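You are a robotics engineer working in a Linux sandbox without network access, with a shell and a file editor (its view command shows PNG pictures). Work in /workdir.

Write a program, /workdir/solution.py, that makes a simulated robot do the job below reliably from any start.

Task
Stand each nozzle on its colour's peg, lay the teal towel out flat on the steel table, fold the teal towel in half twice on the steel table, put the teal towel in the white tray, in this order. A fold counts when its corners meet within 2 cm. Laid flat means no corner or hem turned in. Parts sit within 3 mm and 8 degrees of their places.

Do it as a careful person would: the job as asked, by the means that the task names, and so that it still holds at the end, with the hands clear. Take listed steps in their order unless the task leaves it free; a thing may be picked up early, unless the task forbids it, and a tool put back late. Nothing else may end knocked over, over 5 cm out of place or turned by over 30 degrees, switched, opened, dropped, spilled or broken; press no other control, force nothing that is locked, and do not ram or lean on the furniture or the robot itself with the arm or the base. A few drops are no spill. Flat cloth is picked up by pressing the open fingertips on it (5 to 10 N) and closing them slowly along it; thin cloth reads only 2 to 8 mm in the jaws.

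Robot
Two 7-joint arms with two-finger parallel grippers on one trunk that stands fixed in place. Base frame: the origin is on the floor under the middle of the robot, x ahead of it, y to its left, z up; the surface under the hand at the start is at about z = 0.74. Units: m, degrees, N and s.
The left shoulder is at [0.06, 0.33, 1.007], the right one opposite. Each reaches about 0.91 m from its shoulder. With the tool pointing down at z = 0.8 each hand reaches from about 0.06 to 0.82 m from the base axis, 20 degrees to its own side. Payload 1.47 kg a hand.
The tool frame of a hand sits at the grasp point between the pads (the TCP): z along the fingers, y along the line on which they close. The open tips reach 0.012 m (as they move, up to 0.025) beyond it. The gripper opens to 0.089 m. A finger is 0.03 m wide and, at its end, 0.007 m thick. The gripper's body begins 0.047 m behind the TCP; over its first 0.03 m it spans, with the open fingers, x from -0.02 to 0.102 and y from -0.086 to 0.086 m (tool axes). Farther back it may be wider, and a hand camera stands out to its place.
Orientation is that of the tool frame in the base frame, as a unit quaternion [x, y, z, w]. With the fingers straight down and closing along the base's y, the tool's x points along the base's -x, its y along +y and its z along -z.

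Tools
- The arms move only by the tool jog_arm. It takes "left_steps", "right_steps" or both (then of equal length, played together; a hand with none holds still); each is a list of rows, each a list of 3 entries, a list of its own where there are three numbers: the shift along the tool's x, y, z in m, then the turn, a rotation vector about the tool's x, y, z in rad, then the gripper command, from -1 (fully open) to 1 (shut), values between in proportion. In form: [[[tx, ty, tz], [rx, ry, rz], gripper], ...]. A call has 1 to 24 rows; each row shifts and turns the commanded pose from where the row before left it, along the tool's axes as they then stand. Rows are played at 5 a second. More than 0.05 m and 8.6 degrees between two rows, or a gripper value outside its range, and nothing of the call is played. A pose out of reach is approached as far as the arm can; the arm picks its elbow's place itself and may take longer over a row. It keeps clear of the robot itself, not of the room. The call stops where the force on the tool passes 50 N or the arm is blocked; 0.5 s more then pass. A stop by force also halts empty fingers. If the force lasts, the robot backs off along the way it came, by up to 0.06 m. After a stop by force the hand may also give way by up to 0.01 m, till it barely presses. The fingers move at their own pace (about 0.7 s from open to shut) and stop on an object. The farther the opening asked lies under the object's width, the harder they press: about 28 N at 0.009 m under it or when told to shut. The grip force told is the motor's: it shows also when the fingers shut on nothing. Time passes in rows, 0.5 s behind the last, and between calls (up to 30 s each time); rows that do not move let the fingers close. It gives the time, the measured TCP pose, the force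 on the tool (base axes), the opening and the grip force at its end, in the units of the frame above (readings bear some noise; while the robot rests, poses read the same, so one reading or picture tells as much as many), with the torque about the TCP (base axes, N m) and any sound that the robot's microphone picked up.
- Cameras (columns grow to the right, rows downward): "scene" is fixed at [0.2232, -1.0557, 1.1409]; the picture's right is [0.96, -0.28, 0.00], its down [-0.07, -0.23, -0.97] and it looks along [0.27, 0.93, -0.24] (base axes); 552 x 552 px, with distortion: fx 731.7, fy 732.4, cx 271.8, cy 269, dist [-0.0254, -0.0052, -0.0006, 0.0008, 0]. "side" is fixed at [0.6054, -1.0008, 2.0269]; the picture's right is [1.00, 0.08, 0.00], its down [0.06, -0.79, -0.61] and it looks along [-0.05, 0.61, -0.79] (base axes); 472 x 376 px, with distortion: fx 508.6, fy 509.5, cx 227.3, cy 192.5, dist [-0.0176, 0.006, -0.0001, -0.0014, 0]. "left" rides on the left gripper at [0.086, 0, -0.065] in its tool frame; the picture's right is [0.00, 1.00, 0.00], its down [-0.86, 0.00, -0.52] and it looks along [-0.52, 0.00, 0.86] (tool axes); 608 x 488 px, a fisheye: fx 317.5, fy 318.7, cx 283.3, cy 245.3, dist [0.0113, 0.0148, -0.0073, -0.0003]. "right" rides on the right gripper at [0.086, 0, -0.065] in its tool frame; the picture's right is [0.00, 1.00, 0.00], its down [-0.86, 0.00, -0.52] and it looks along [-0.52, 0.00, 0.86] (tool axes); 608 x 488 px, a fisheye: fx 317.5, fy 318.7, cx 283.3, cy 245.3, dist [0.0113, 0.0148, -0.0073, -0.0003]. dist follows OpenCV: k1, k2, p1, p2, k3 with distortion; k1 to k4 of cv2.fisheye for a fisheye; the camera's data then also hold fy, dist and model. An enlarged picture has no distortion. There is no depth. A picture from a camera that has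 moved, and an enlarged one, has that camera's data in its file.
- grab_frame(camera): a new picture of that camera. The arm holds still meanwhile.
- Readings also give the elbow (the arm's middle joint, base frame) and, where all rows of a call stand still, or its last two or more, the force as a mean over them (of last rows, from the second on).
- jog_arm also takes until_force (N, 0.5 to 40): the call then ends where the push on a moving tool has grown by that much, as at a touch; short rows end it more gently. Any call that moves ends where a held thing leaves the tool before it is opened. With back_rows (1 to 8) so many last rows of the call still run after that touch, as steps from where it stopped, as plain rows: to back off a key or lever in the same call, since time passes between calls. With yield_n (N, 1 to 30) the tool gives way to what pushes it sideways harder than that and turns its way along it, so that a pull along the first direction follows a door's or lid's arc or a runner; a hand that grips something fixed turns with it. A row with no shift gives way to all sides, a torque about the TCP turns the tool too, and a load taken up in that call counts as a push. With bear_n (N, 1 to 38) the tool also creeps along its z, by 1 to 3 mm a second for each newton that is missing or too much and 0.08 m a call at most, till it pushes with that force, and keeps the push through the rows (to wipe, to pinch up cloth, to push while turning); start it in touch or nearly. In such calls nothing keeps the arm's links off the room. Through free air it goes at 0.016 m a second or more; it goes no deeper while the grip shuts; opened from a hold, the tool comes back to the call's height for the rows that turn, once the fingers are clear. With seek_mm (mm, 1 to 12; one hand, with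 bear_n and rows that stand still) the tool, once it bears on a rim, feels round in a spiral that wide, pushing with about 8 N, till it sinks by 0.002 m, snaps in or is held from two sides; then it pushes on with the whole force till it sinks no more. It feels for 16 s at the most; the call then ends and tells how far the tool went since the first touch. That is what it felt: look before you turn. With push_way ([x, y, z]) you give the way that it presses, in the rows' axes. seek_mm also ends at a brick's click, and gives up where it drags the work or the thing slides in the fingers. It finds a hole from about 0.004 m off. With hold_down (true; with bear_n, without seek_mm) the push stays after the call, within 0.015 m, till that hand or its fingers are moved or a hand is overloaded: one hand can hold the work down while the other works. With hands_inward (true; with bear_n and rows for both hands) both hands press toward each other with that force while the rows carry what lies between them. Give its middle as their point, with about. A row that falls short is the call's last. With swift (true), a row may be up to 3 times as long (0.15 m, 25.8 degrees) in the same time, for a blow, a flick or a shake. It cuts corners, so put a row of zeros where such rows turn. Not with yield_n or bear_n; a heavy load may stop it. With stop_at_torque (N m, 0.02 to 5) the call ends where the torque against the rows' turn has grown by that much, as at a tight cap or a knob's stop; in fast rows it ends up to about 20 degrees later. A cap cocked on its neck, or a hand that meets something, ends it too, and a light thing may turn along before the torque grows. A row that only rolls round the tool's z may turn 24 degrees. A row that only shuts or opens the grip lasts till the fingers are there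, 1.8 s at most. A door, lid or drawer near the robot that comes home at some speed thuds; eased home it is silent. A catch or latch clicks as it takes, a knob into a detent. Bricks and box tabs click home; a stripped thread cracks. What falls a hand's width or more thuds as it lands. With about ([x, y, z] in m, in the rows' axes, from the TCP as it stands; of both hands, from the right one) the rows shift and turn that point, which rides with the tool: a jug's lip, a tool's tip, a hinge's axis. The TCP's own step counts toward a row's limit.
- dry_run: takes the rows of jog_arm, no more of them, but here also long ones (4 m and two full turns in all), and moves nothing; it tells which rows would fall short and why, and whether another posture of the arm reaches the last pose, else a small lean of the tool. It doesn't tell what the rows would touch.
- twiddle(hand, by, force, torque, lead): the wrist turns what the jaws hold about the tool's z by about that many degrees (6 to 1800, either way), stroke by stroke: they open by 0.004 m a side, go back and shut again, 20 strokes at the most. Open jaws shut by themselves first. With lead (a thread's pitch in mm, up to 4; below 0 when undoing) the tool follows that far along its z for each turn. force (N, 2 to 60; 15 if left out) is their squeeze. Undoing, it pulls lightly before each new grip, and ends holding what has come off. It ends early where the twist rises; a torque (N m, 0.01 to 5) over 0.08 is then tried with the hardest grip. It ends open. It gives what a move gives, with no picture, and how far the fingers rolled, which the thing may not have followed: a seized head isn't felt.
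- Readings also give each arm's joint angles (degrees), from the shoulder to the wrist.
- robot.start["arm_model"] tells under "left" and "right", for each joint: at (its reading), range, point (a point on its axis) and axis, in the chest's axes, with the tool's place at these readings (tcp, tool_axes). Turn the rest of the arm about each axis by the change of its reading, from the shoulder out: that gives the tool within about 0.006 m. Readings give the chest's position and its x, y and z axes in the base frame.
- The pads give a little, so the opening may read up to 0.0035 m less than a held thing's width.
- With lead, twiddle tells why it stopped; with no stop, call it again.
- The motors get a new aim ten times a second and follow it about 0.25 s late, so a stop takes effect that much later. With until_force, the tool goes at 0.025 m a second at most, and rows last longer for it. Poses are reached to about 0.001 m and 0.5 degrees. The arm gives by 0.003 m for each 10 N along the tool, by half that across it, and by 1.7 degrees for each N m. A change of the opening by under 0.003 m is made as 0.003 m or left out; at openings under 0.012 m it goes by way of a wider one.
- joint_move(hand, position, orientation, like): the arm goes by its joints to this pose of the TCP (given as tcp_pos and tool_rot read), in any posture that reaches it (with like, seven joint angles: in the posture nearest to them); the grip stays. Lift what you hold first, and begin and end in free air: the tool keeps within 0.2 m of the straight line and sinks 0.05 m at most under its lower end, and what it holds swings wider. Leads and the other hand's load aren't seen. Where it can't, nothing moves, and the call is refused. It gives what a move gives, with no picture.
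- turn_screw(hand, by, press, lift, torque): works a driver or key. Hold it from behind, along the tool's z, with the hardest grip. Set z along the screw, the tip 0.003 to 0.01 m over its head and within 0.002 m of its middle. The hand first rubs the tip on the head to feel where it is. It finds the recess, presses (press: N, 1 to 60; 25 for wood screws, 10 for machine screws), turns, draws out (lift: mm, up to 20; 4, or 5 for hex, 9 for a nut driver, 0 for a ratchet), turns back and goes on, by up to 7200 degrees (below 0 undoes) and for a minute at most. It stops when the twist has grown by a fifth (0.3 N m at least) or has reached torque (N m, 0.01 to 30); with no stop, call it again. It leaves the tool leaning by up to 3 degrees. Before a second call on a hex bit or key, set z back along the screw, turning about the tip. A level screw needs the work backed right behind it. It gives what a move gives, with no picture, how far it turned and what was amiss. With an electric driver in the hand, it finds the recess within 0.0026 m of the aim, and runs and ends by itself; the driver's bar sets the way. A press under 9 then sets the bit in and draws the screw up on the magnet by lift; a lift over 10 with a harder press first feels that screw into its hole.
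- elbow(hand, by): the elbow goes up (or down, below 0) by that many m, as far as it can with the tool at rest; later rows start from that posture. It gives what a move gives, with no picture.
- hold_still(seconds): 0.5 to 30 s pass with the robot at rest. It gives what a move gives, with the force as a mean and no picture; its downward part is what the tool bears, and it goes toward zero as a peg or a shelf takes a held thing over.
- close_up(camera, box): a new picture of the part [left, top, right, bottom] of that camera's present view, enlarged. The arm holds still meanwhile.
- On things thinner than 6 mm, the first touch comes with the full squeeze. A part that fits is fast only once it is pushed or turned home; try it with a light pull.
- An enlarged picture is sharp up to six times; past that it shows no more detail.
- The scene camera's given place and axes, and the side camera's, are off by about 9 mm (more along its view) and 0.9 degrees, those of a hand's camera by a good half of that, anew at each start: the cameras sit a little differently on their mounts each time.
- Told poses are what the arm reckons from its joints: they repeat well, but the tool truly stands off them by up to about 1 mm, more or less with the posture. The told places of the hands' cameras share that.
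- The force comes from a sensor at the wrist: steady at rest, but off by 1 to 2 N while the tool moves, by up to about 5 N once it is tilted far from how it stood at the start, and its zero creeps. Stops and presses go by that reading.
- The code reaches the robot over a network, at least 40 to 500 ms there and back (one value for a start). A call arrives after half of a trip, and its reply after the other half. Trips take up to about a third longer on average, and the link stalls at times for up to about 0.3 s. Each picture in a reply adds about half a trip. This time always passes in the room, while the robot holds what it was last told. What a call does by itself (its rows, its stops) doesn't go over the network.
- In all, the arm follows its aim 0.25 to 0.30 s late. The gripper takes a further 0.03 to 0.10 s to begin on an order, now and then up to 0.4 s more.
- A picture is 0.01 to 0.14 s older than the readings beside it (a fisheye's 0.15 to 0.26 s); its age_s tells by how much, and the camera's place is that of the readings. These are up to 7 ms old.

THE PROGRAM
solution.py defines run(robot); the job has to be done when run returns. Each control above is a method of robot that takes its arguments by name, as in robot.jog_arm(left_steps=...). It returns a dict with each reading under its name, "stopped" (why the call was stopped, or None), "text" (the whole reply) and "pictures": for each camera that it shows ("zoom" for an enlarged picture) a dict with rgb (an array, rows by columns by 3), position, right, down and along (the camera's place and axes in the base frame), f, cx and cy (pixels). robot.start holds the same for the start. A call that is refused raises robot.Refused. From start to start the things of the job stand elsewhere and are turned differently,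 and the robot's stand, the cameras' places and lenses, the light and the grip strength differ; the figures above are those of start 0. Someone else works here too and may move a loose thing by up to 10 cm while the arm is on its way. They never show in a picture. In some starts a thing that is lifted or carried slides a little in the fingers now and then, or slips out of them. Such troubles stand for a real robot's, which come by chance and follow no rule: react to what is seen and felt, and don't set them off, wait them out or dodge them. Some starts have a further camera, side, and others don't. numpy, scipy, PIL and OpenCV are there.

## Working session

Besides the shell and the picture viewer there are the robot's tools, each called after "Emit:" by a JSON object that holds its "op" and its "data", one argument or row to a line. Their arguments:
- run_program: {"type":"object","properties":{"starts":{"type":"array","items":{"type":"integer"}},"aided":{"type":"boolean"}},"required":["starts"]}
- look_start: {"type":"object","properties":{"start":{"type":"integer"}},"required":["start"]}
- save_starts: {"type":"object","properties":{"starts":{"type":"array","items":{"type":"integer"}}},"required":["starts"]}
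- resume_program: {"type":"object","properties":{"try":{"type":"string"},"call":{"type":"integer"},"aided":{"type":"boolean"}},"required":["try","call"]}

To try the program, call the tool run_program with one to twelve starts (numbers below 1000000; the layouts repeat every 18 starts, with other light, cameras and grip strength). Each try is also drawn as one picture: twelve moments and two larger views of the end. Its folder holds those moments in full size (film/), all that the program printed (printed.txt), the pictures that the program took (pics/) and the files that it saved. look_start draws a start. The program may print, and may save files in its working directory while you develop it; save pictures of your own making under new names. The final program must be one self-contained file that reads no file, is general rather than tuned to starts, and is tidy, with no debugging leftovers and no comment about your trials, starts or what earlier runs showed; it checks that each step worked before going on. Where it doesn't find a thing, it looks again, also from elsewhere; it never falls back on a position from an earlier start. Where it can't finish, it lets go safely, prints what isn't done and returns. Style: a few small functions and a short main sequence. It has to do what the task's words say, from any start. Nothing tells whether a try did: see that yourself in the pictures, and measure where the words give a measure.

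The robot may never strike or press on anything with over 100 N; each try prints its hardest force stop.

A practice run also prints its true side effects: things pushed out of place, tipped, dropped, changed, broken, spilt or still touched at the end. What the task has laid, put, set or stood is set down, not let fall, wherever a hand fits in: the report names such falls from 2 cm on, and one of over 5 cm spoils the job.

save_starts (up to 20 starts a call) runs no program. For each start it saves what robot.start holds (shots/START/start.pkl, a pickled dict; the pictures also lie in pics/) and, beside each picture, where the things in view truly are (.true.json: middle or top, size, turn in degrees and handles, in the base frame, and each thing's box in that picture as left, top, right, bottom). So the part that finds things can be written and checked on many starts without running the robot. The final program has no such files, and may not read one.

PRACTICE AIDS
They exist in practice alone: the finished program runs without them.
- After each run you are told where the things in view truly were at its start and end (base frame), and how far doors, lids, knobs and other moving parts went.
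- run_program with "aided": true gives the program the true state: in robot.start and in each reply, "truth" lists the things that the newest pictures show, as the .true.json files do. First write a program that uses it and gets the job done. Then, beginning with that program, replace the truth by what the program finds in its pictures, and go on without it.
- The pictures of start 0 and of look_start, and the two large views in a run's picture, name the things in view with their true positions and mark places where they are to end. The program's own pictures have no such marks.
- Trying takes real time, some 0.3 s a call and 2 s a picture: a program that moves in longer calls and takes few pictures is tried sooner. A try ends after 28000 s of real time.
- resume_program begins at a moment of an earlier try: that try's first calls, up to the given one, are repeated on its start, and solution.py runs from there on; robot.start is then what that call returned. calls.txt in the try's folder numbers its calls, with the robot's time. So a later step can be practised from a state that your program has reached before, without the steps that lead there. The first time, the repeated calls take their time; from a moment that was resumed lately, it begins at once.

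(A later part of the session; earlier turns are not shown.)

```bash
cd /workdir/dev; wc -l p*.py dbg.py build.py; cat build.py; cat dbg.py
```

```text
   57 p0_head.py
   73 p1_view.py
  213 p2_rig.py
  106 p3_survey.py
  234 p4_nozzles.py
  163 p5_see.py
  180 p6_cloth.py
  217 p7_spread.py
   99 p8_fold.py
   38 p9_main.py
   99 dbg.py
   13 build.py
 1492 total
import sys, glob, re
final = '--final' in sys.argv
extra = [a for a in sys.argv[1:] if a.endswith('.py')]
src = ''.join(open(f).read() for f in sorted(glob.glob('/workdir/dev/p[0-9]*.py')))
if final:
    src = ''.join(l for l in src.splitlines(True) if not l.rstrip().endswith('#D')).rstrip() + '\n'
else:
    src += ''.join('\n' + open(f).read() for f in extra)
    if 'def run(' not in src: src += '\ndef run(robot): pass\n'
    src += '\n' + open('/workdir/dev/dbg.py').read()
    open('/workdir/dev/sol.py', 'w').write(src)
if '--lib' not in sys.argv: open('/workdir/solution.py', 'w').write(src)
compile(src, 's', 'exec')
import time as _time, pickle as _pickle
_LOG = []
_T0 = _time.time()
_ROB = None
def _fmt(a):
    if isinstance(a, (float, np.floating)): return f"{a:.4f}".rstrip("0")
    if isinstance(a, np.ndarray) and a.dtype.kind == "f": return str(np.round(a, 4).tolist()).replace(" ", "")
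    if isinstance(a, dict): return "{" + " ".join(f"{k}:{_fmt(v)}" for k, v in a.items()) + "}"
    if isinstance(a, (list, tuple)): return "[" + ",".join(_fmt(v) for v in a) + "]"
    return str(a)
def note(*a):
    if _ROB is None: print(*map(_fmt, a)); return
    with open("log.txt", "a") as f: f.write(f"[{_ROB.n} {_ROB.last.get('clock', 0):.0f}s] " + " ".join(map(_fmt, a)) + "\n")
def truth(name):
    for t in (_ROB.last.get("truth") or [] if _ROB else []):
        if name in t["name"]: return t
def tt():
    t = truth("towel")
    return t and (t["own_corners"], t["lies_open"])
def peek(*cams):
    for c in cams:
        if c in _ROB.start["pictures"] or c == "scene": _ROB.grab_frame(camera=c)
def dump(tag, obj):
    if _ROB is not None: _pickle.dump(obj, open(f"d{_ROB.n:03d}_{tag}.pkl", "wb"))
def dimg(tag, img):
    if _ROB is not None: cv2.imwrite(f"d{_ROB.n:03d}_{tag}.png", img)
class _Spy:
    def __init__(s, robot):
        s.robot, s.start, s.Refused, s.n, s.last = robot, robot.start, robot.Refused, 0, dict(robot.start)
    def __getattr__(s, name):
        def f(**k):
            r = getattr(s.robot, name)(**k)
            s.n += 1; s.last.update(r)
            with open("trace.txt", "a") as o:
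                t = truth("towel")
                o.write(f"{s.n} {name} t={s.last['clock']} w={_time.time()-_T0:.0f} " + _fmt({a: (len(b) if a.endswith('steps') else b) for a, b in k.items()}) + " " + " ".join(f"{h[0]}:{s.last[h+'_tcp_pos']} F{s.last[h+'_wrist_force']} g{s.last[h+'_grip_width']}/{s.last[h+'_grasp_force']} e{s.last[h+'_elbow']} q{s.last[h+'_joint angles']}".replace(", ", ",") for h in HANDS if h + "_steps" in k or k.get("hand") == h) + (f" T{t['own_corners']} {t['lies_open']}".replace(", ", ",") if t and name == "grab_frame" else "") + (f" STOP {r['stopped']}" if r.get("stopped") else "") + "".join(" | " + l for l in r["text"].split("\n") if not l.startswith(("left_", "right_", "chest", "clock", "left joints allow", "right joints allow")) and name not in ("grab_frame", "close_up")) + "\n")
            if name in ("grab_frame", "close_up") and s.last.get("truth"):
                with open("truths.txt", "a") as o: o.write(repr((s.n, s.last["truth"])) + "\n")
            return r
        return f
_run = run
def run(robot):
    global _ROB
    _ROB = _Spy(robot)
    _run(_ROB)
def plan_image(tag, towel, bench, marks=()):
    sel = (slice(int((bench.front - 0.25) / CELL), int((bench.front + 0.22) / CELL)), slice(int((bench.middle + 0.4 - 0.25 * (tag == "end")) / CELL), int((bench.middle + 1.0 - 0.25 * (tag == "end")) / CELL)))
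    g = cv2.resize(GRID[sel].astype(np.float32), None, fx=1.5, fy=1.5)[::-1, ::-1].copy()
    v = towel.views[0]
    im = np.clip(v.sample(v.balanced, g, CLOTH_Z) * 170, 0, 255).astype(np.uint8)[:, :, ::-1].copy()
    px = lambda p: tuple(int(round(a)) for a in ((g[0, 0] - p[:2]) / (CELL / 1.5))[::-1])
    for p in towel.outline[::3]: cv2.circle(im, px(p), 0, (0, 255, 255), -1)
    t = tt()
    for i, k in enumerate(t[0] if t else []):
        cv2.circle(im, px(np.array(k)), 2, (0, 0, 255), -1); cv2.putText(im, str(i), px(np.array(k)), 0, 0.5, (0, 0, 255), 1)
    for p in marks: cv2.circle(im, px(np.array(p)), 6, (255, 0, 0), 1)
    dimg(tag, im)
ZOOM = [False]
def zoom(hands, size=70):
    if not ZOOM[0]: return
    for hand in hands:
        if ZOOM[0] is not True and hand != ZOOM[0]: continue
        p = _ROB.last["pictures"].get(hand) if 0 else _ROB.start["pictures"][hand]
        cx, cy = p["cx"], p["cy"] + 35
        _ROB.close_up(camera=hand, box=[int(cx - size), int(cy - size), int(cx + size), int(cy + size)])
def flatness():
    c = np.array(tt()[0]); d = lambda i, j: round(float(distance(c[i], c[j])) * 1000)
    return f"sides {d(0,1)} {d(2,3)} | {d(1,2)} {d(0,3)} | {d(0,2)} {d(1,3)} z{((c[:,2]-0.74)*1000).round().astype(int).tolist()} open {tt()[1]}"
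VARIANT = {"limit": 620, "seed": 0}
def ticket():
    import os
    os.makedirs("/tmp/tickets", exist_ok=True)
    for n in range(1000):
        try: os.mkdir(f"/tmp/tickets/{n}"); return n
        except FileExistsError: pass
def corner_errors(towel):
    c = np.array(tt()[0]); out = []
    for left, far in ((1, 1), (-1, 1), (1, -1), (-1, -1)):
        d = distance(c[:, :2], sum(towel.lack(left, far))); i = d.argmin()
        out.append(f"{i}:{d[i]*1000:.0f}^{(c[i,2]-0.74)*1000:.0f}")
    return "err " + " ".join(out)
def choose_variant(robot):
    seed = int(abs(robot.start["left_tcp_pos"][0]) * 1e4) + int(abs(robot.start["right_tcp_pos"][0]) * 1e4)
    seed = VARIANT["seed"] = ticket()
    ZOOM[0] = False
    note("VARIANT", VARIANT)
def true_index(place):
    t = tt()
    if not t: return None
    d = distance(np.array(t[0])[:, :2], place); return int(d.argmin()), round(float(d.min()), 3)
def report(tag, towel, bench):
    note(tag.upper(), flatness() if tt() else "", corner_errors(towel) if tt() and towel.is_open() else "", "| size", towel.size.round(3), "fill", round(towel.area / max(towel.size.prod(), 1e-6), 3), "blunt", [round(np.linalg.norm(towel.lack(l, f)[1]) * 1000) for f in (1, -1) for l in (1, -1)] if towel.is_open() else "", "flaws", [int(t.flaw) for t in towel.tips()])
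    plan_image(tag, towel, bench)
    if tag != "spread" and tt(): note("   corners", tt()[0])

def hang(tag, rig, hand):
    peek("scene")
    t = tt()
    if t: note(tag, np.sort(distance(np.array(t[0]), rig.place(hand))).round(3))
```

```bash
cd /workdir/dev; cat p0*.py p1*.py p2*.py
```

```text
"""Nozzles onto their pegs, then the towel: spread, folded twice and put in the tray.

Lengths are in m and angles in degrees, in the robot's base frame.
"""
import itertools
import time
from collections import namedtuple

import cv2
import numpy as np
from scipy import ndimage
from scipy.optimize import least_squares
from scipy.spatial.transform import Rotation

HANDS = ("left", "right")
SIDE = {"left": 1, "right": -1}
SHOULDER = {hand: np.array([0.06, 0.33 * SIDE[hand], 1.007]) for hand in HANDS}
TABLE = 0.74                    # height of the table top
OPEN = 0.089                    # widest opening of a gripper
TIPS = 0.025                    # nearly shut fingertips reach this far beyond the TCP
WALL_GAP = 0.015                # at least this much lies between the table's left edge and the wall
OTHER = {"left": "right", "right": "left"}
HOME = {hand: np.array([0.46, 0.26 * SIDE[hand], 1.02, 180 * SIDE[hand], 0, 0, OPEN]) for hand in HANDS}

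HUES = {"red": (2, 14), "yellow": (42, 12), "green": (127, 25), "blue": (225, 18), "teal": (179, 24)}
COLOURS = ("red", "yellow", "green", "blue")
DISC_Z, DISC_RADIUS, PEG_HEIGHT = TABLE + 0.010, 0.017, 0.030
BODY_RADIUS, BODY_LENGTH, BODY_MIDDLE = 0.011, 0.025, 0.0215    # a nozzle's coloured part
LENGTH, WIDTH = 0.39, 0.272     # the towel
TRAY = np.array([0.266, 0.236])  # the middle line of the tray's rim
RIM_Z = TABLE + 0.024


class Unfinished(Exception):
    """A step cannot be completed."""


def unit(vector):
    return np.asarray(vector, float) / (np.linalg.norm(vector, axis=-1, keepdims=True) + 1e-12)


def heading(degrees):
    return np.stack([np.cos(np.radians(degrees)), np.sin(np.radians(degrees))], -1)


def bearing(vector):
    return np.degrees(np.arctan2(vector[..., 1], vector[..., 0]))


def wrapped(degrees, period=360):
    return (degrees + period / 2) % period - period / 2


def distance(a, b):
    return np.linalg.norm(np.asarray(a) - b, axis=-1)


# ---------------------------------------------------------------- pictures

class View:
    """A hand camera's picture; `fix` (shift, turn, in the camera's axes) corrects its told pose."""

    def __init__(self, picture, fix):
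        self.picture = picture
        told = np.array([picture["right"], picture["down"], picture["along"]])
        self.axes = Rotation.from_rotvec(fix[3:]).as_matrix() @ told
        self.origin = picture["position"] + fix[:3] @ told
        self.focal = np.array([picture["f"], picture.get("fy", picture["f"])])
        self.centre = np.array([picture["cx"], picture["cy"]])
        self.fisheye = picture["dist"] if picture.get("model") == "fisheye" else None
        self._balanced = None

    def bend(self, angle):
        if self.fisheye is None:
            return np.tan(angle)
        return angle * np.polyval([*self.fisheye[::-1], 1], angle ** 2)

    def project(self, points):
        local = (np.asarray(points) - self.origin) @ self.axes.T
        angle = np.arctan2(np.linalg.norm(local[..., :2], axis=-1, keepdims=True), local[..., 2:])
        return unit(local[..., :2]) * self.bend(np.minimum(angle, 1.45)) * self.focal + self.centre

    def rays(self, pixels):
        flat = (np.asarray(pixels, float) - self.centre) / self.focal
        angles = np.linspace(0, 1.45, 1500)
        angle = np.interp(np.linalg.norm(flat, axis=-1, keepdims=True), self.bend(angles), angles)
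        return np.concatenate([unit(flat) * np.sin(angle), np.cos(angle)], -1) @ self.axes

    def on_plane(self, pixels, z):
        rays = self.rays(pixels)
        return (self.origin + rays * (z - self.origin[2]) / np.minimum(rays[..., 2:], -0.01))[..., :2]

    def sample(self, image, points, z):
        """What `image` shows at these (x, y) places on the level z."""
        pixels = self.project(np.concatenate([points, np.full_like(points[..., :1], z)], -1)).astype(np.float32)
        return cv2.remap(image, pixels[..., 0], pixels[..., 1], cv2.INTER_LINEAR)

    @property
    def balanced(self):
        """The picture with the grey of the room scaled to (1, 1, 1)."""
        if self._balanced is None:
            image = cv2.GaussianBlur(self.picture["rgb"].astype(np.float32), (0, 0), 0.7)
            pixels = image.reshape(-1, 3)[::7]
            value = pixels.max(1)
            grey = (value > np.percentile(value, 60)) & (pixels.min(1) > 0.7 * value)
            self._balanced = image / (np.median(pixels[grey], 0) if grey.any() else value.mean()).astype(np.float32)
        return self._balanced

    def mask(self, colour):
        hue, saturation, value = cv2.split(cv2.cvtColor(self.balanced, cv2.COLOR_RGB2HSV))
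        middle, spread = HUES[colour]
        near = np.abs((hue - middle + 180) % 360 - 180) < spread
        vivid = saturation > (0.42 if colour in ("red", "yellow") else 0.28)
        return (near & vivid & (saturation * value > 0.07)).astype(np.uint8)

    def blobs(self, colour, z, least, without=()):
        """Patches of a colour as (place on the level z, outline in pixels), leaving out some convex solids."""
        found, mask = [], self.mask(colour)
        for solid in without:
            cv2.fillConvexPoly(mask, cv2.convexHull(self.project(solid).round().astype(np.int32)), 0)
        for outline in cv2.findContours(mask, cv2.RETR_EXTERNAL, cv2.CHAIN_APPROX_NONE)[0]:
            if cv2.contourArea(outline) < 12:
                continue
            pixels = outline[:, 0].astype(float)
            moments = cv2.moments(cv2.convexHull((self.on_plane(pixels, z) * 1000).astype(np.float32)))
            if least < moments["m00"] * 1e-6 < 3e-3:
                found.append((np.array([moments["m10"], moments["m01"]]) / moments["m00"] / 1000, pixels))
        return found


# ---------------------------------------------------------------- arms

# Points on a hand's outline, in its tool frame: fingertips, knuckles, camera, the box opposite it, wrist.
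HAND_OUTLINE = np.array([[x, y, z] for x, half, z in (
    (-0.015, 0.035, TIPS), (0.015, 0.035, TIPS), (-0.02, 0.07, -0.047), (0.02, 0.07, -0.047), (0.117, 0.02, -0.06),
    (-0.062, 0.03, -0.085), (-0.05, 0.05, -0.17), (0.05, 0.05, -0.17), (-0.08, 0.08, -0.25), (0.08, 0.08, -0.25))
    for y in (-half, half)])


def attitude(yaw, lean):
    """Fingers down, turned by `yaw` (0: camera toward the robot), the tips swung by `lean` (x, y)."""
    return (Rotation.from_rotvec([lean[1], -lean[0], 0], degrees=True)
            * Rotation.from_euler("z", yaw, degrees=True) * Rotation.from_quat([0, 1, 0, 0]))


def reaches(hand, point, lean):
    """Whether the arm reaches a point, with its fingers leaning so, and has some bend to spare."""
    cos, sin = heading(np.hypot(*lean))
    along, offset = np.r_[sin * unit(lean), -cos], point - SHOULDER[hand]
    return np.hypot(offset @ along - 0.25, np.linalg.norm(np.cross(offset, along)) - 0.076) < 0.625


def reaching_lean(hand, point):
    """The least outward lean of the fingers with which the arm reaches a point."""
    leans = np.arange(46)[:, None] * unit(point[:2] - SHOULDER[hand][:2])
    return next((lean for lean in leans if reaches(hand, point, lean)), leans[-1])


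class Arm:
    """An arm's kinematics, to foresee what it reaches and where its elbow goes."""

    def __init__(self, model, chest, side):
        self.side = side
        self.room = 0.49 if side > 0 else 0.53      # out to its side; the wall on the left is seen later
        self.at, self.range = np.array(model["at"]), np.array(model["range"])
        self.axes, self.points = np.array(model["axis"]), np.array(model["point"]) + chest
        self.tcp, self.tool = np.array(model["tcp"]) + chest, np.array(model["tool_axes"]).T

    def chain(self, joints):
        """The joints' points and axes, the TCP and the tool's axes at these joint angles."""
        turns = Rotation.from_rotvec(self.axes * (joints - self.at)[:, None], degrees=True).as_matrix()
        turn, shift, points, axes = np.eye(3), np.zeros(3), [], []
        for point, axis, own in zip(self.points, self.axes, turns):
            points.append(turn @ point + shift)
            axes.append(turn @ axis)
            shift, turn = shift + turn @ (point - own @ point), turn @ own
        return np.array(points), np.array(axes), turn @ self.tcp + shift, turn @ self.tool

    def settle(self, joints, pose, swivel=0.0):
        """The least change of the joints that reaches a pose, after `swivel` degrees of self-motion."""
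        goal = attitude(pose[3], pose[4:6]).as_matrix()
        for step in range(3):
            points, axes, tcp, tool = self.chain(joints)
            jacobian = np.c_[np.cross(axes, tcp - points), axes].T
            error = np.r_[pose[:3] - tcp, Rotation.from_matrix(goal @ tool.T).as_rotvec()]
            joints = joints + np.degrees(np.linalg.lstsq(jacobian, error, rcond=1e-3)[0])
            if swivel and not step:
                free = np.linalg.svd(jacobian)[2][-1]
                joints = joints + swivel * free * np.sign(free[0] - free[2])
        return joints

    def strains(self, joints, track):
        """How near the arm has come to trouble at each pose of a track; above 0 is too near.

        Trouble is no room for the elbow, a joint at its limit, or an upper arm twisted so far that the shoulder spins round.
        """
        strains = []
        for pose in track:
            joints = self.settle(joints, pose)
            points, axes = self.chain(joints)[:2]
            housing = self.side * points[3, 1] + 0.13 * max(self.side * axes[3, 1], 0.45)
            beyond = np.abs(joints - self.range.mean(1)) - np.ptp(self.range, axis=1) / 2
            strains.append(max((housing + 0.014 - self.room) / 0.04, (abs(joints[2]) - 52) / 25, (beyond.max() + 2) / 2))
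        return np.minimum(np.maximum.accumulate(strains), 3)

    def best_swivel(self, joints, here, track):
        """The postures through which to swivel the elbow before a track, and the strains on it after that."""
        options = [([joints], self.strains(joints, track))]
        for swivel in (-10, 10) if options[0][1][-1] > 0 else ():
            postures, strains = options[0]
            while len(postures) < 9 and strains[-1] > -0.7:
                postures = [*postures, self.settle(postures[-1], here, swivel)]
                strains = self.strains(postures[-1], [here, *track])[1:]
                options.append((postures, strains))
        return min(options, key=lambda option: max(option[1][-1], -0.7) + 3 * np.mean(option[1] > 0) + 0.04 * len(option[0]))


class Rig:
    """Both arms, driven by absolute poses [x, y, z, yaw, lean x, lean y, opening]."""

    def __init__(self, robot):
        self.robot = robot
        self.reading = dict(robot.start)
        self.fix = {hand: np.zeros(6) for hand in HANDS}
        self.arms = {hand: Arm(robot.start["arm_model"][hand], robot.start["chest position"], SIDE[hand]) for hand in HANDS}
        self.aim = {}
        for hand in HANDS:
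            yaw = SIDE[hand] * (self.reading[hand + "_joint angles"][6] + 170)
            gap = 0 if self.reading[hand + "_grasp_force"] > 5 else self.width(hand)
            self.aim[hand] = np.array([0, 0, 0, yaw, 0, 0, gap])
            self.sync(hand)

    def call(self, control, **arguments):
        reply = getattr(self.robot, control)(**arguments)
        self.reading.update(reply)
        return reply

    def place(self, hand):
        return np.array(self.reading[hand + "_tcp_pos"])

    def force(self, hand):
        return np.array(self.reading[hand + "_wrist_force"])

    def width(self, hand):
        return self.reading[hand + "_grip_width"]

    def look(self, hand):
        time.sleep(0.35)                    # a picture is older than its readings: let the arm come to rest
        return View(self.call("grab_frame", camera=hand)["pictures"][hand], self.fix[hand])

    def sync(self, hand):
        """Take the measured pose as the commanded one."""
        measured = Rotation.from_quat(self.reading[hand + "_tool_rot"])
        along = measured.apply([0, 0, 1])
        lean = unit(along[:2]) * np.degrees(np.arctan2(np.hypot(*along[:2]), -along[2]))
        last = self.aim[hand][3]
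        yaw = last - (attitude(last, lean).inv() * measured).as_rotvec(degrees=True)[2]
        self.aim[hand] = np.r_[self.place(hand), yaw, lean, self.aim[hand][6]]

    def pose(self, hand, at=(), z=None, yaw=None, lean=None, gap=None):
        """The present pose with the given parts changed."""
        pose = self.aim[hand].copy()
        pose[:len(at)] = at
        for part, value in ((2, z), (3, yaw), (slice(4, 6), lean), (6, gap)):
            if value is not None:
                pose[part] = value
        return pose

    def reaching(self, hand, point, yaw=None, gap=None):
        return self.pose(hand, point, yaw=yaw, lean=reaching_lean(hand, point), gap=gap)

    def rows(self, hand, track):
        rows = []
        for a, b in zip([self.aim[hand], *track], track):
            back = attitude(a[3], a[4:6]).inv()
            rows.append([back.apply(b[:3] - a[:3]).round(6).tolist(),
                         (back * attitude(b[3], b[4:6])).as_rotvec().round(6).tolist(),
                         float(np.clip(1 - 2 * b[6] / OPEN, -1, 1))])
        return rows

    def repose(self, hand, pose, joints):
        """Go to a pose in the posture nearest to these joint angles, if the arm can."""
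        try:
            self.call("joint_move", hand=hand, position=pose[:3].tolist(), like=list(map(float, joints)),
                      orientation=attitude(pose[3], pose[4:6]).as_quat().tolist())
        except self.robot.Refused:
            return
        self.sync(hand)

    def ease(self, hand, track):
        """Swivel the elbow if a track would strain the arm; gives how many of its poses to play before doing so again."""
        here = self.aim[hand]
        if distance(here[:3], np.array(track)[:, :3]).max() < 0.025 and abs(track[-1][3] - here[3]) < 30:
            return len(track)
        postures, strains = self.arms[hand].best_swivel(np.array(self.reading[hand + "_joint angles"]), here, track)
        if len(postures) > 1 or strains[-1] > 0: note("  ease", hand, postures[0].round(), postures[-1].round(), strains[[0, -1]], int(np.sum(strains <= 0)), len(track))  #D
        for joints in postures[:0:-3][::-1]:
            self.repose(hand, here, joints)
        easy = np.sum(strains <= 0)
        return easy - 1 if 3 < easy < len(track) else len(track)

    def off_wall(self, pose):
        """The left hand's pose, shifted as far as it takes to keep the hand off the wall."""
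        excess = pose[1] + attitude(pose[3], pose[4:6]).apply(HAND_OUTLINE)[:, 1].max() - (self.arms["left"].room - 0.002)
        if excess > 0: note("  wall", excess, pose)  #D
        return np.r_[pose[0], pose[1] - max(excess, 0), pose[2:]]

    def play(self, tracks, **options):
        """Play one pose a row; tells whether the hands went all the way."""
        tracks = {hand: [self.off_wall(pose) if hand == "left" else pose for pose in track] for hand, track in tracks.items()}
        arrived = True
        while all(tracks.values()):
            count = min([self.ease(hand, track[:24]) for hand, track in tracks.items()])
            part = {hand: track[:count] for hand, track in tracks.items()}
            tracks = {hand: track[count:] for hand, track in tracks.items()}
            reply = self.call("jog_arm", **{hand + "_steps": self.rows(hand, part[hand]) for hand in part}, **options)
            for hand in part:
                self.aim[hand] = part[hand][-1].copy()
                astray = distance(self.aim[hand][:3], self.place(hand)) > (0.003 if "out of reach" in reply["text"] else 0.015)
                if astray and not reply["stopped"]: note("  MISS", hand, self.aim[hand], self.place(hand))  #D
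                if reply["stopped"] or "bear_n" in options or astray:
                    self.sync(hand)
                    arrived = False
            if reply["stopped"]:
                break
        return arrived

    def move(self, ways, step=0.045, **options):
        """Go straight from pose to pose; `ways` holds equally many poses for each hand that moves."""
        turn = 22 if options.get("swift") else 8
        tracks = {hand: [self.aim[hand]] for hand in ways}
        for poses in zip(*ways.values()):
            changes = [pose - tracks[hand][-1] for hand, pose in zip(ways, poses)]
            count = max(max(np.linalg.norm(c[:3]) / step, (abs(c[3]) + np.hypot(*c[4:6])) / turn) for c in changes)
            count = max(1, int(np.ceil(count - 1e-6)))
            for hand, pose in zip(ways, poses):
                tracks[hand] += list(np.linspace(tracks[hand][-1], pose, count + 1)[1:])
        return self.play({hand: track[1:] for hand, track in tracks.items()}, **options)

    def go(self, hand, at=(), z=None, yaw=None, lean=None, gap=None, **options):
        return self.move({hand: [self.pose(hand, at, z, yaw, lean, gap)]}, **options)
```

```bash
cd /workdir/dev; tail -n 40 p2*.py | head -n 45; cat p3*.py p5*.py
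```

```text
        excess = pose[1] + attitude(pose[3], pose[4:6]).apply(HAND_OUTLINE)[:, 1].max() - (self.arms["left"].room - 0.002)
        if excess > 0: note("  wall", excess, pose)  #D
        return np.r_[pose[0], pose[1] - max(excess, 0), pose[2:]]

    def play(self, tracks, **options):
        """Play one pose a row; tells whether the hands went all the way."""
        tracks = {hand: [self.off_wall(pose) if hand == "left" else pose for pose in track] for hand, track in tracks.items()}
        arrived = True
        while all(tracks.values()):
            count = min([self.ease(hand, track[:24]) for hand, track in tracks.items()])
            part = {hand: track[:count] for hand, track in tracks.items()}
            tracks = {hand: track[count:] for hand, track in tracks.items()}
            reply = self.call("jog_arm", **{hand + "_steps": self.rows(hand, part[hand]) for hand in part}, **options)
            for hand in part:
                self.aim[hand] = part[hand][-1].copy()
                astray = distance(self.aim[hand][:3], self.place(hand)) > (0.003 if "out of reach" in reply["text"] else 0.015)
                if astray and not reply["stopped"]: note("  MISS", hand, self.aim[hand], self.place(hand))  #D
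                if reply["stopped"] or "bear_n" in options or astray:
                    self.sync(hand)
                    arrived = False
            if reply["stopped"]:
                break
        return arrived

    def move(self, ways, step=0.045, **options):
        """Go straight from pose to pose; `ways` holds equally many poses for each hand that moves."""
        turn = 22 if options.get("swift") else 8
        tracks = {hand: [self.aim[hand]] for hand in ways}
        for poses in zip(*ways.values()):
            changes = [pose - tracks[hand][-1] for hand, pose in zip(ways, poses)]
            count = max(max(np.linalg.norm(c[:3]) / step, (abs(c[3]) + np.hypot(*c[4:6])) / turn) for c in changes)
            count = max(1, int(np.ceil(count - 1e-6)))
            for hand, pose in zip(ways, poses):
                tracks[hand] += list(np.linspace(tracks[hand][-1], pose, count + 1)[1:])
        return self.play({hand: track[1:] for hand, track in tracks.items()}, **options)

    def go(self, hand, at=(), z=None, yaw=None, lean=None, gap=None, **options):
        return self.move({hand: [self.pose(hand, at, z, yaw, lean, gap)]}, **options)


# ---------------------------------------------------------------- survey

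def disc_centre(view, outline):
    points = view.on_plane(outline, DISC_Z)
    fit = least_squares(lambda p: distance(points, p[:2]) - p[2], [*points.mean(0), DISC_RADIUS],
                        loss="cauchy", f_scale=0.0004, x_scale=0.001)
    on_circle = np.mean(np.abs(fit.fun) < 0.0012)
    return fit.x[:2] if on_circle > 0.6 and abs(fit.x[2] - DISC_RADIUS) < 0.002 else None


def find_pegs(view):
    """The four discs, one of each colour, in an evenly spaced row; None if they are not all seen."""
    discs = [[centre for _, outline in view.blobs(colour, DISC_Z, 5e-4)
              if (centre := disc_centre(view, outline)) is not None] for colour in COLOURS]
    for row in itertools.product(*discs):
        row = np.array(row)
        steps = np.diff(row[np.argsort(row[:, np.ptp(row, axis=0).argmax()])], axis=0)
        if distance(steps, steps.mean(0)).max() < 0.005 and 0.04 < np.linalg.norm(steps.mean(0)) < 0.08:
            return row
    return None


def calibrate(rig, shots, pegs):
    """Fit the hand cameras' mounting errors and the pegs' places to the discs seen in (hand, view) shots."""
    sightings = []
    for hand, view in shots:
        for index, colour in enumerate(COLOURS):
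            for place, outline in view.blobs(colour, DISC_Z, 5e-4):
                if distance(place, pegs[index]) < 0.03 and (centre := disc_centre(view, outline)) is not None:
                    sightings.append((HANDS.index(hand), view.picture, index, view.project([*centre, DISC_Z])))

    def misfit(p):
        fixes, places = p[:12].reshape(2, 6), p[12:].reshape(4, 2)
        errors = [View(picture, fixes[hand]).on_plane(pixel, DISC_Z) - places[index]
                  for hand, picture, index, pixel in sightings]
        return np.r_[np.ravel(errors) / 0.0004, (fixes / np.repeat([0.004, 0.008], 3)).ravel(),
                     (places - pegs).ravel() / 0.03]

    fit = least_squares(misfit, np.r_[np.zeros(12), pegs.ravel()], loss="soft_l1", f_scale=2, x_scale=0.001)
    rig.fix = dict(zip(HANDS, fit.x[:12].reshape(2, 6)))
    note("calib", len(sightings), [s[0] for s in sightings].count(1), "rms mm", np.sqrt(np.mean(fit.fun[:-20] ** 2)) * 0.4, "fix", fit.x[:12] * 1000, "pegs", fit.x[12:])  #D
    return fit.x[12:].reshape(4, 2)


def table_edge(view, start, outward):
    """How far from `start` the table ends in the direction `outward`: the sharpest long step into the dark."""
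    reach = np.arange(0.06, 0.3, 0.002)
    along = np.linspace(-0.08, 0.08, 41)[:, None, None] * np.array([outward[1], -outward[0]])
    band = view.sample(view.balanced, start + reach[:, None] * outward + along, TABLE)
    level = np.log(band + 0.05)
    drop = np.median((level[:, :-4] - level[:, 4:]).max(-1) * (band[:, 4:].sum(-1) > 0), 0)
    first = np.argmax(drop > min(0.18, 0.7 * drop.max()))
    return reach[2:-2][first + drop[first:first + 5].argmax()]


class Bench:
    """The fixed things: the pegs, the table's front edge and the wall along its left edge."""

    def __init__(self, pegs, view):
        self.pegs = dict(zip(COLOURS, pegs))
        self.rack = pegs.mean(0)
        self.front = self.rack[0] - table_edge(view, self.rack, np.array([-1, 0]))
        self.wall = self.rack[1] + table_edge(view, self.rack + [0, 0.06], np.array([0, 1])) + 0.06 + WALL_GAP
        self.middle = pegs[:, 1].min() - 0.058 - LENGTH / 2     # of the place where the towel is to be spread
        self.tray_moved = np.zeros(2)                           # by the robot: along y, and its turn


def turn_cameras_outward(rig):
    """The wrists start near a joint limit, where the elbows would swing wide: turn them before going anywhere."""
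    ways = {}
    for hand in HANDS:
        yaw, goal = rig.aim[hand][3], 180 * SIDE[hand]
        ways[hand] = [rig.pose(hand, yaw=yaw + 0.22 * (goal - yaw)),
                      rig.pose(hand, HOME[hand][:3], yaw=yaw + 0.5 * (goal - yaw)), HOME[hand]]
    rig.move({hand: way[:1] for hand, way in ways.items()}, swift=True)
    rig.move({hand: way[1:] for hand, way in ways.items()}, swift=True)


def survey(rig):
    """Find the pegs, and calibrate both hand cameras on them from several sides."""
    shots = [(hand, View(rig.robot.start["pictures"][hand], rig.fix[hand])) for hand in HANDS]
    turn_cameras_outward(rig)
    pegs = find_pegs(shots[0][1])
    for place in ((0.42, 0.26, 1.0), (0.55, 0.28, 0.98), (0.45, 0.12, 1.0), (0.34, 0.28, 0.98)):
        if pegs is None:
            rig.go("left", place, lean=(20, 0))
            pegs = find_pegs(rig.look("left"))
    if pegs is None:
        raise Unfinished("the pegs were not found")
    x, y = pegs.mean(0)
    for hand, at, yaw, lean in (("left", (x, y - 0.06, 0.96), 90, (0, 0)),
                                ("left", (x + 0.01, y, 0.86), 180, (5, 0)),
                                ("left", (x - 0.06, y, 0.98), 180, (12, 0))):
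        rig.go(hand, at, yaw=yaw, lean=lean, swift=True)
        shots.append((hand, rig.look(hand)))
    overview = shots[-1][1].picture
    for at, yaw, lean in (((x - 0.06, y - 0.30, 0.98), -180, (20, 20)), ((x - 0.03, y - 0.26, 0.90), -260, (5, 15))):
        rig.go("right", at, yaw=yaw, lean=lean, swift=True)
        shots.append(("right", rig.look("right")))
    rig.move({"right": [HOME["right"]]}, swift=True)
    pegs = calibrate(rig, shots, pegs)
    bench = Bench(pegs, View(overview, rig.fix["left"]))
    rig.arms["left"].room = bench.wall
    return bench


# ---------------------------------------------------------------- seeing the towel and the tray

CELL = 0.002
GRID = np.stack(np.meshgrid(np.arange(0.2, 1.1, CELL), np.arange(-0.7, 0.7, CELL), indexing="ij"), -1)
CLOTH_Z = TABLE + 0.002
Tip = namedtuple("Tip", "place inward flaw")
Hem = namedtuple("Hem", "left right inward")


def look_down(rig, bench, shift):
    """Both cameras' views of the middle of the table."""
    x, y = bench.front + 0.10 + shift[0], bench.middle + shift[1]
    rig.move({hand: [rig.pose(hand, (x, y + 0.15 * side, 1.05), yaw=180 * side, lean=(20, -8 * side), gap=OPEN)]
              for hand, side in SIDE.items()}, swift=True)
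    return [rig.look(hand) for hand in HANDS]


def cloth_in(view, points):
    return view.sample(view.mask("teal").astype(np.float32), points, CLOTH_Z) > 0.5


def straightest(points, outward):
    """The line (normal, offset) on which most of these outline points lie, its normal near `outward`."""
    normals = heading(bearing(outward) + np.arange(-15, 15.1, 0.5))
    offsets = points @ normals.T
    votes = np.exp(-((offsets[:, None] - offsets) / CELL) ** 2).sum(1)
    point, turn = np.unravel_index(votes.argmax(), votes.shape)
    return normals[turn], offsets[point, turn] + CELL / 2


class Towel:
    """The towel's outline on the table top, as far as all views agree on it."""

    def __init__(self, views):
        self.views = views
        seen = np.all([cloth_in(view, GRID) for view in views], 0).astype(np.uint8)
        outlines = cv2.findContours(seen, cv2.RETR_EXTERNAL, cv2.CHAIN_APPROX_NONE)[0]
        outline = max(outlines, key=cv2.contourArea, default=np.zeros((1, 1, 2), np.int32))
        self.mask = cv2.drawContours(np.zeros_like(seen), [outline], 0, 1, cv2.FILLED)
        self.outline = GRID[outline[:, 0, 1], outline[:, 0, 0]]
        self.area = self.mask.sum() * CELL ** 2
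        centre, size, turn = cv2.minAreaRect((self.outline * 1000).astype(np.float32))
        self.centre, self.size = np.array(centre) / 1000, np.sort(size)[::-1] / 1000
        self.along = heading((turn + 90 * (size[0] < size[1])) % 180)       # the long side, pointing left
        self.across = np.array([self.along[1], -self.along[0]])             # the short side, pointing away

    def covers(self, points):
        cells = np.clip(np.round((points - GRID[0, 0]) / CELL).astype(int), 0, np.array(self.mask.shape) - 1)
        return self.mask[cells[..., 0], cells[..., 1]] > 0

    def tips(self):
        """The outline's points; the flaw (degrees) is small for a square corner between straight hems."""
        ring = ndimage.gaussian_filter1d(self.outline, 0.8, axis=0, mode="wrap")
        run = np.cumsum(distance(ring, np.roll(ring, 1, 0)))
        marks = np.arange(0, run[-1], CELL)
        ring = np.stack([np.interp(marks, run, part, period=run[-1]) for part in ring.T], 1) if len(marks) else ring
        ahead, behind = (np.array([bearing(np.roll(ring, way * count, 0) - ring) for count in (6, 12, 20)]) for way in (-1, 1))
        angles = (behind - ahead) % 360
        sharpness = angles[:2].mean(0)
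        tips = []
        for i in np.flatnonzero((sharpness == ndimage.minimum_filter1d(sharpness, 21, mode="wrap")) & (angles[1] < 135)):
            bends = sum(abs(wrapped(leg[0, i] - leg[2, i])) for leg in (ahead, behind))
            flaw = np.abs(angles[:, i] - [104, 97, 94]).mean() + 0.5 * bends
            tips.append(Tip(ring[i], heading(ahead[1, i] + angles[1, i] / 2), flaw))
        return tips

    def edge(self, point, inward):
        """Where the cloth begins on the way through a point near its outline."""
        line = point + np.arange(-0.012, 0.06, 0.001)[:, None] * inward
        return line[self.covers(line).argmax()]

    def boxed(self, left, far):
        """A point of the box around the outline; `left` and `far` run from -1 to 1."""
        return self.centre + self.size / 2 * (left, far) @ [self.along, self.across]

    def squared(self, left, far):
        """Where the two edges at a corner would meet, and the way from there along the short one."""
        outward = np.array([left * self.along, far * self.across])
        nearby = self.outline[((self.outline - self.centre) @ outward.T > self.size / 2 - 0.15).all(1)]
        normals, offsets = zip(*(straightest(nearby, way) for way in outward))
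        return np.linalg.solve(normals, offsets), heading(bearing(normals[0]) + 90 * left * far)

    def lack(self, left, far):
        """The outline's point nearest to where a corner of the whole towel belongs, and the way on to there."""
        start, way = self.squared(left, -far)
        place = start + WIDTH * way
        reached = self.outline[distance(self.outline, place).argmin()]
        return reached, (place - reached) * (not self.covers(place))

    def bluntness(self, far):
        """By how much the outline falls short of the corners of the far (1) or near (-1) hem."""
        return max(np.linalg.norm(self.lack(left, far)[1]) for left in (1, -1))

    def is_open(self):
        """Whether the towel lies as a rectangle of its full length, with no more than flaps turned in."""
        return self.area > max(0.68 * LENGTH * WIDTH, 0.8 * self.size.prod()) and abs(self.size[0] - LENGTH) < 0.03

    def is_flat(self, slack):
        """Whether the towel shows four sharp corners and the whole length of each hem."""
        if not self.is_open() or self.area < 0.95 * LENGTH * WIDTH:
            return False
        corners = np.array([self.squared(left, far)[0] for left, far in ((1, 1), (-1, 1), (-1, -1), (1, -1))])
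        shortfalls = [LENGTH, WIDTH] * 2 - distance(corners, np.roll(corners, -1, 0))
        note("  flat?", shortfalls.round(3), [distance(self.outline, corner).min().round(3) for corner in corners], slack)  #D
        return max(*shortfalls, *(distance(self.outline, corner).min() for corner in corners)) < slack

    def measures(self, length, width):
        """Whether the outline is a rectangle of this size."""
        return np.abs(self.size - [length, width]).max() < 0.014 and self.area > 0.9 * self.size.prod()

    def hem_from(self, tip, way):
        """The long hem that leaves a corner to its left (`way` 1) or right (-1), if all of it lies free there."""
        offsets = self.outline - tip.place
        turns = wrapped(bearing(offsets) - bearing(tip.inward) - 45 * way)
        near = (np.abs(turns) < 20) & (np.abs(np.linalg.norm(offsets, axis=1) - 0.07) < 0.04)
        if tip.flaw > 35 or near.sum() < 20:
            return None
        along, outward = heading(bearing(tip.inward) + 45 * way + np.median(turns[near]) + np.array([0, 90 * way]))
        close = offsets[np.abs(offsets @ outward) < 0.04]
        along, outward = heading(bearing(close[(close @ (along + 0.8 * outward)).argmax()]) + np.array([0, 90 * way]))
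        length = (close @ along).max()
        ends = sorted([tip.place, tip.place + length * along], key=lambda end: -end[1])
        inside, outside = (self.covers(np.linspace(*ends, 20)[2:-2] + off * outward).mean() for off in (-0.02, 0.02))
        if -0.035 < length - LENGTH < 0.015 and inside > 0.9 and outside < 0.7:
            return Hem(*ends, -outward)
        return None

    def long_hem(self, far):
        """The open towel's far (1) or near (-1) hem; of one in two layers, the hem of the longer, upper one, or None."""
        if self.is_open():
            return Hem(self.boxed(1, far), self.boxed(-1, far), -far * self.across)
        tips = [tip for tip in self.tips() if tip.place[0] < self.outline[:, 0].min() + 0.012]
        return next((hem for tip in tips for way in (1, -1) if (hem := self.hem_from(tip, way)) and hem.inward[0] > 0), None)


class Tray:
    """The tray, found by the thin bright line of its rim."""

    def __init__(self, view):
        level = np.log(view.sample(view.balanced.mean(-1), GRID, RIM_Z) + 0.05)
        lines = np.minimum(cv2.morphologyEx(level, cv2.MORPH_TOPHAT, np.ones((5, 5), np.uint8)), 0.15)
        lines = cv2.GaussianBlur(lines - cv2.blur(lines, (9, 9)), (0, 0), 0.8)
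        score, self.centre, self.turn = max((self.match(lines, turn) for turn in np.arange(-45, 46, 1.5)),
                                            key=lambda match: match[0])
        self.found = score > 0.022
        self.score = score  #D

    @staticmethod
    def axes(turn):
        return heading(np.array([turn, turn + 90]))

    def match(self, lines, turn):
        corners = np.array([[1, 1], [1, -1], [-1, -1], [-1, 1]]) * TRAY / 2 @ self.axes(turn)
        cells = np.round((corners[:, ::-1] / CELL + 92) * 16).astype(np.int32)
        stencil = cv2.polylines(np.zeros((185, 185), np.uint8), [cells], True, 255, 1, cv2.LINE_AA, 4).astype(np.float32)
        scores = cv2.filter2D(lines, -1, stencil / stencil.sum(), borderType=cv2.BORDER_CONSTANT)
        return scores.max(), GRID[np.unravel_index(scores.argmax(), scores.shape)], turn

    def outside(self, points):
        """How far points lie outside the rim; below 0 inside it."""
        return (np.abs((points - self.centre) @ self.axes(self.turn).T) - TRAY / 2).max(-1)
```

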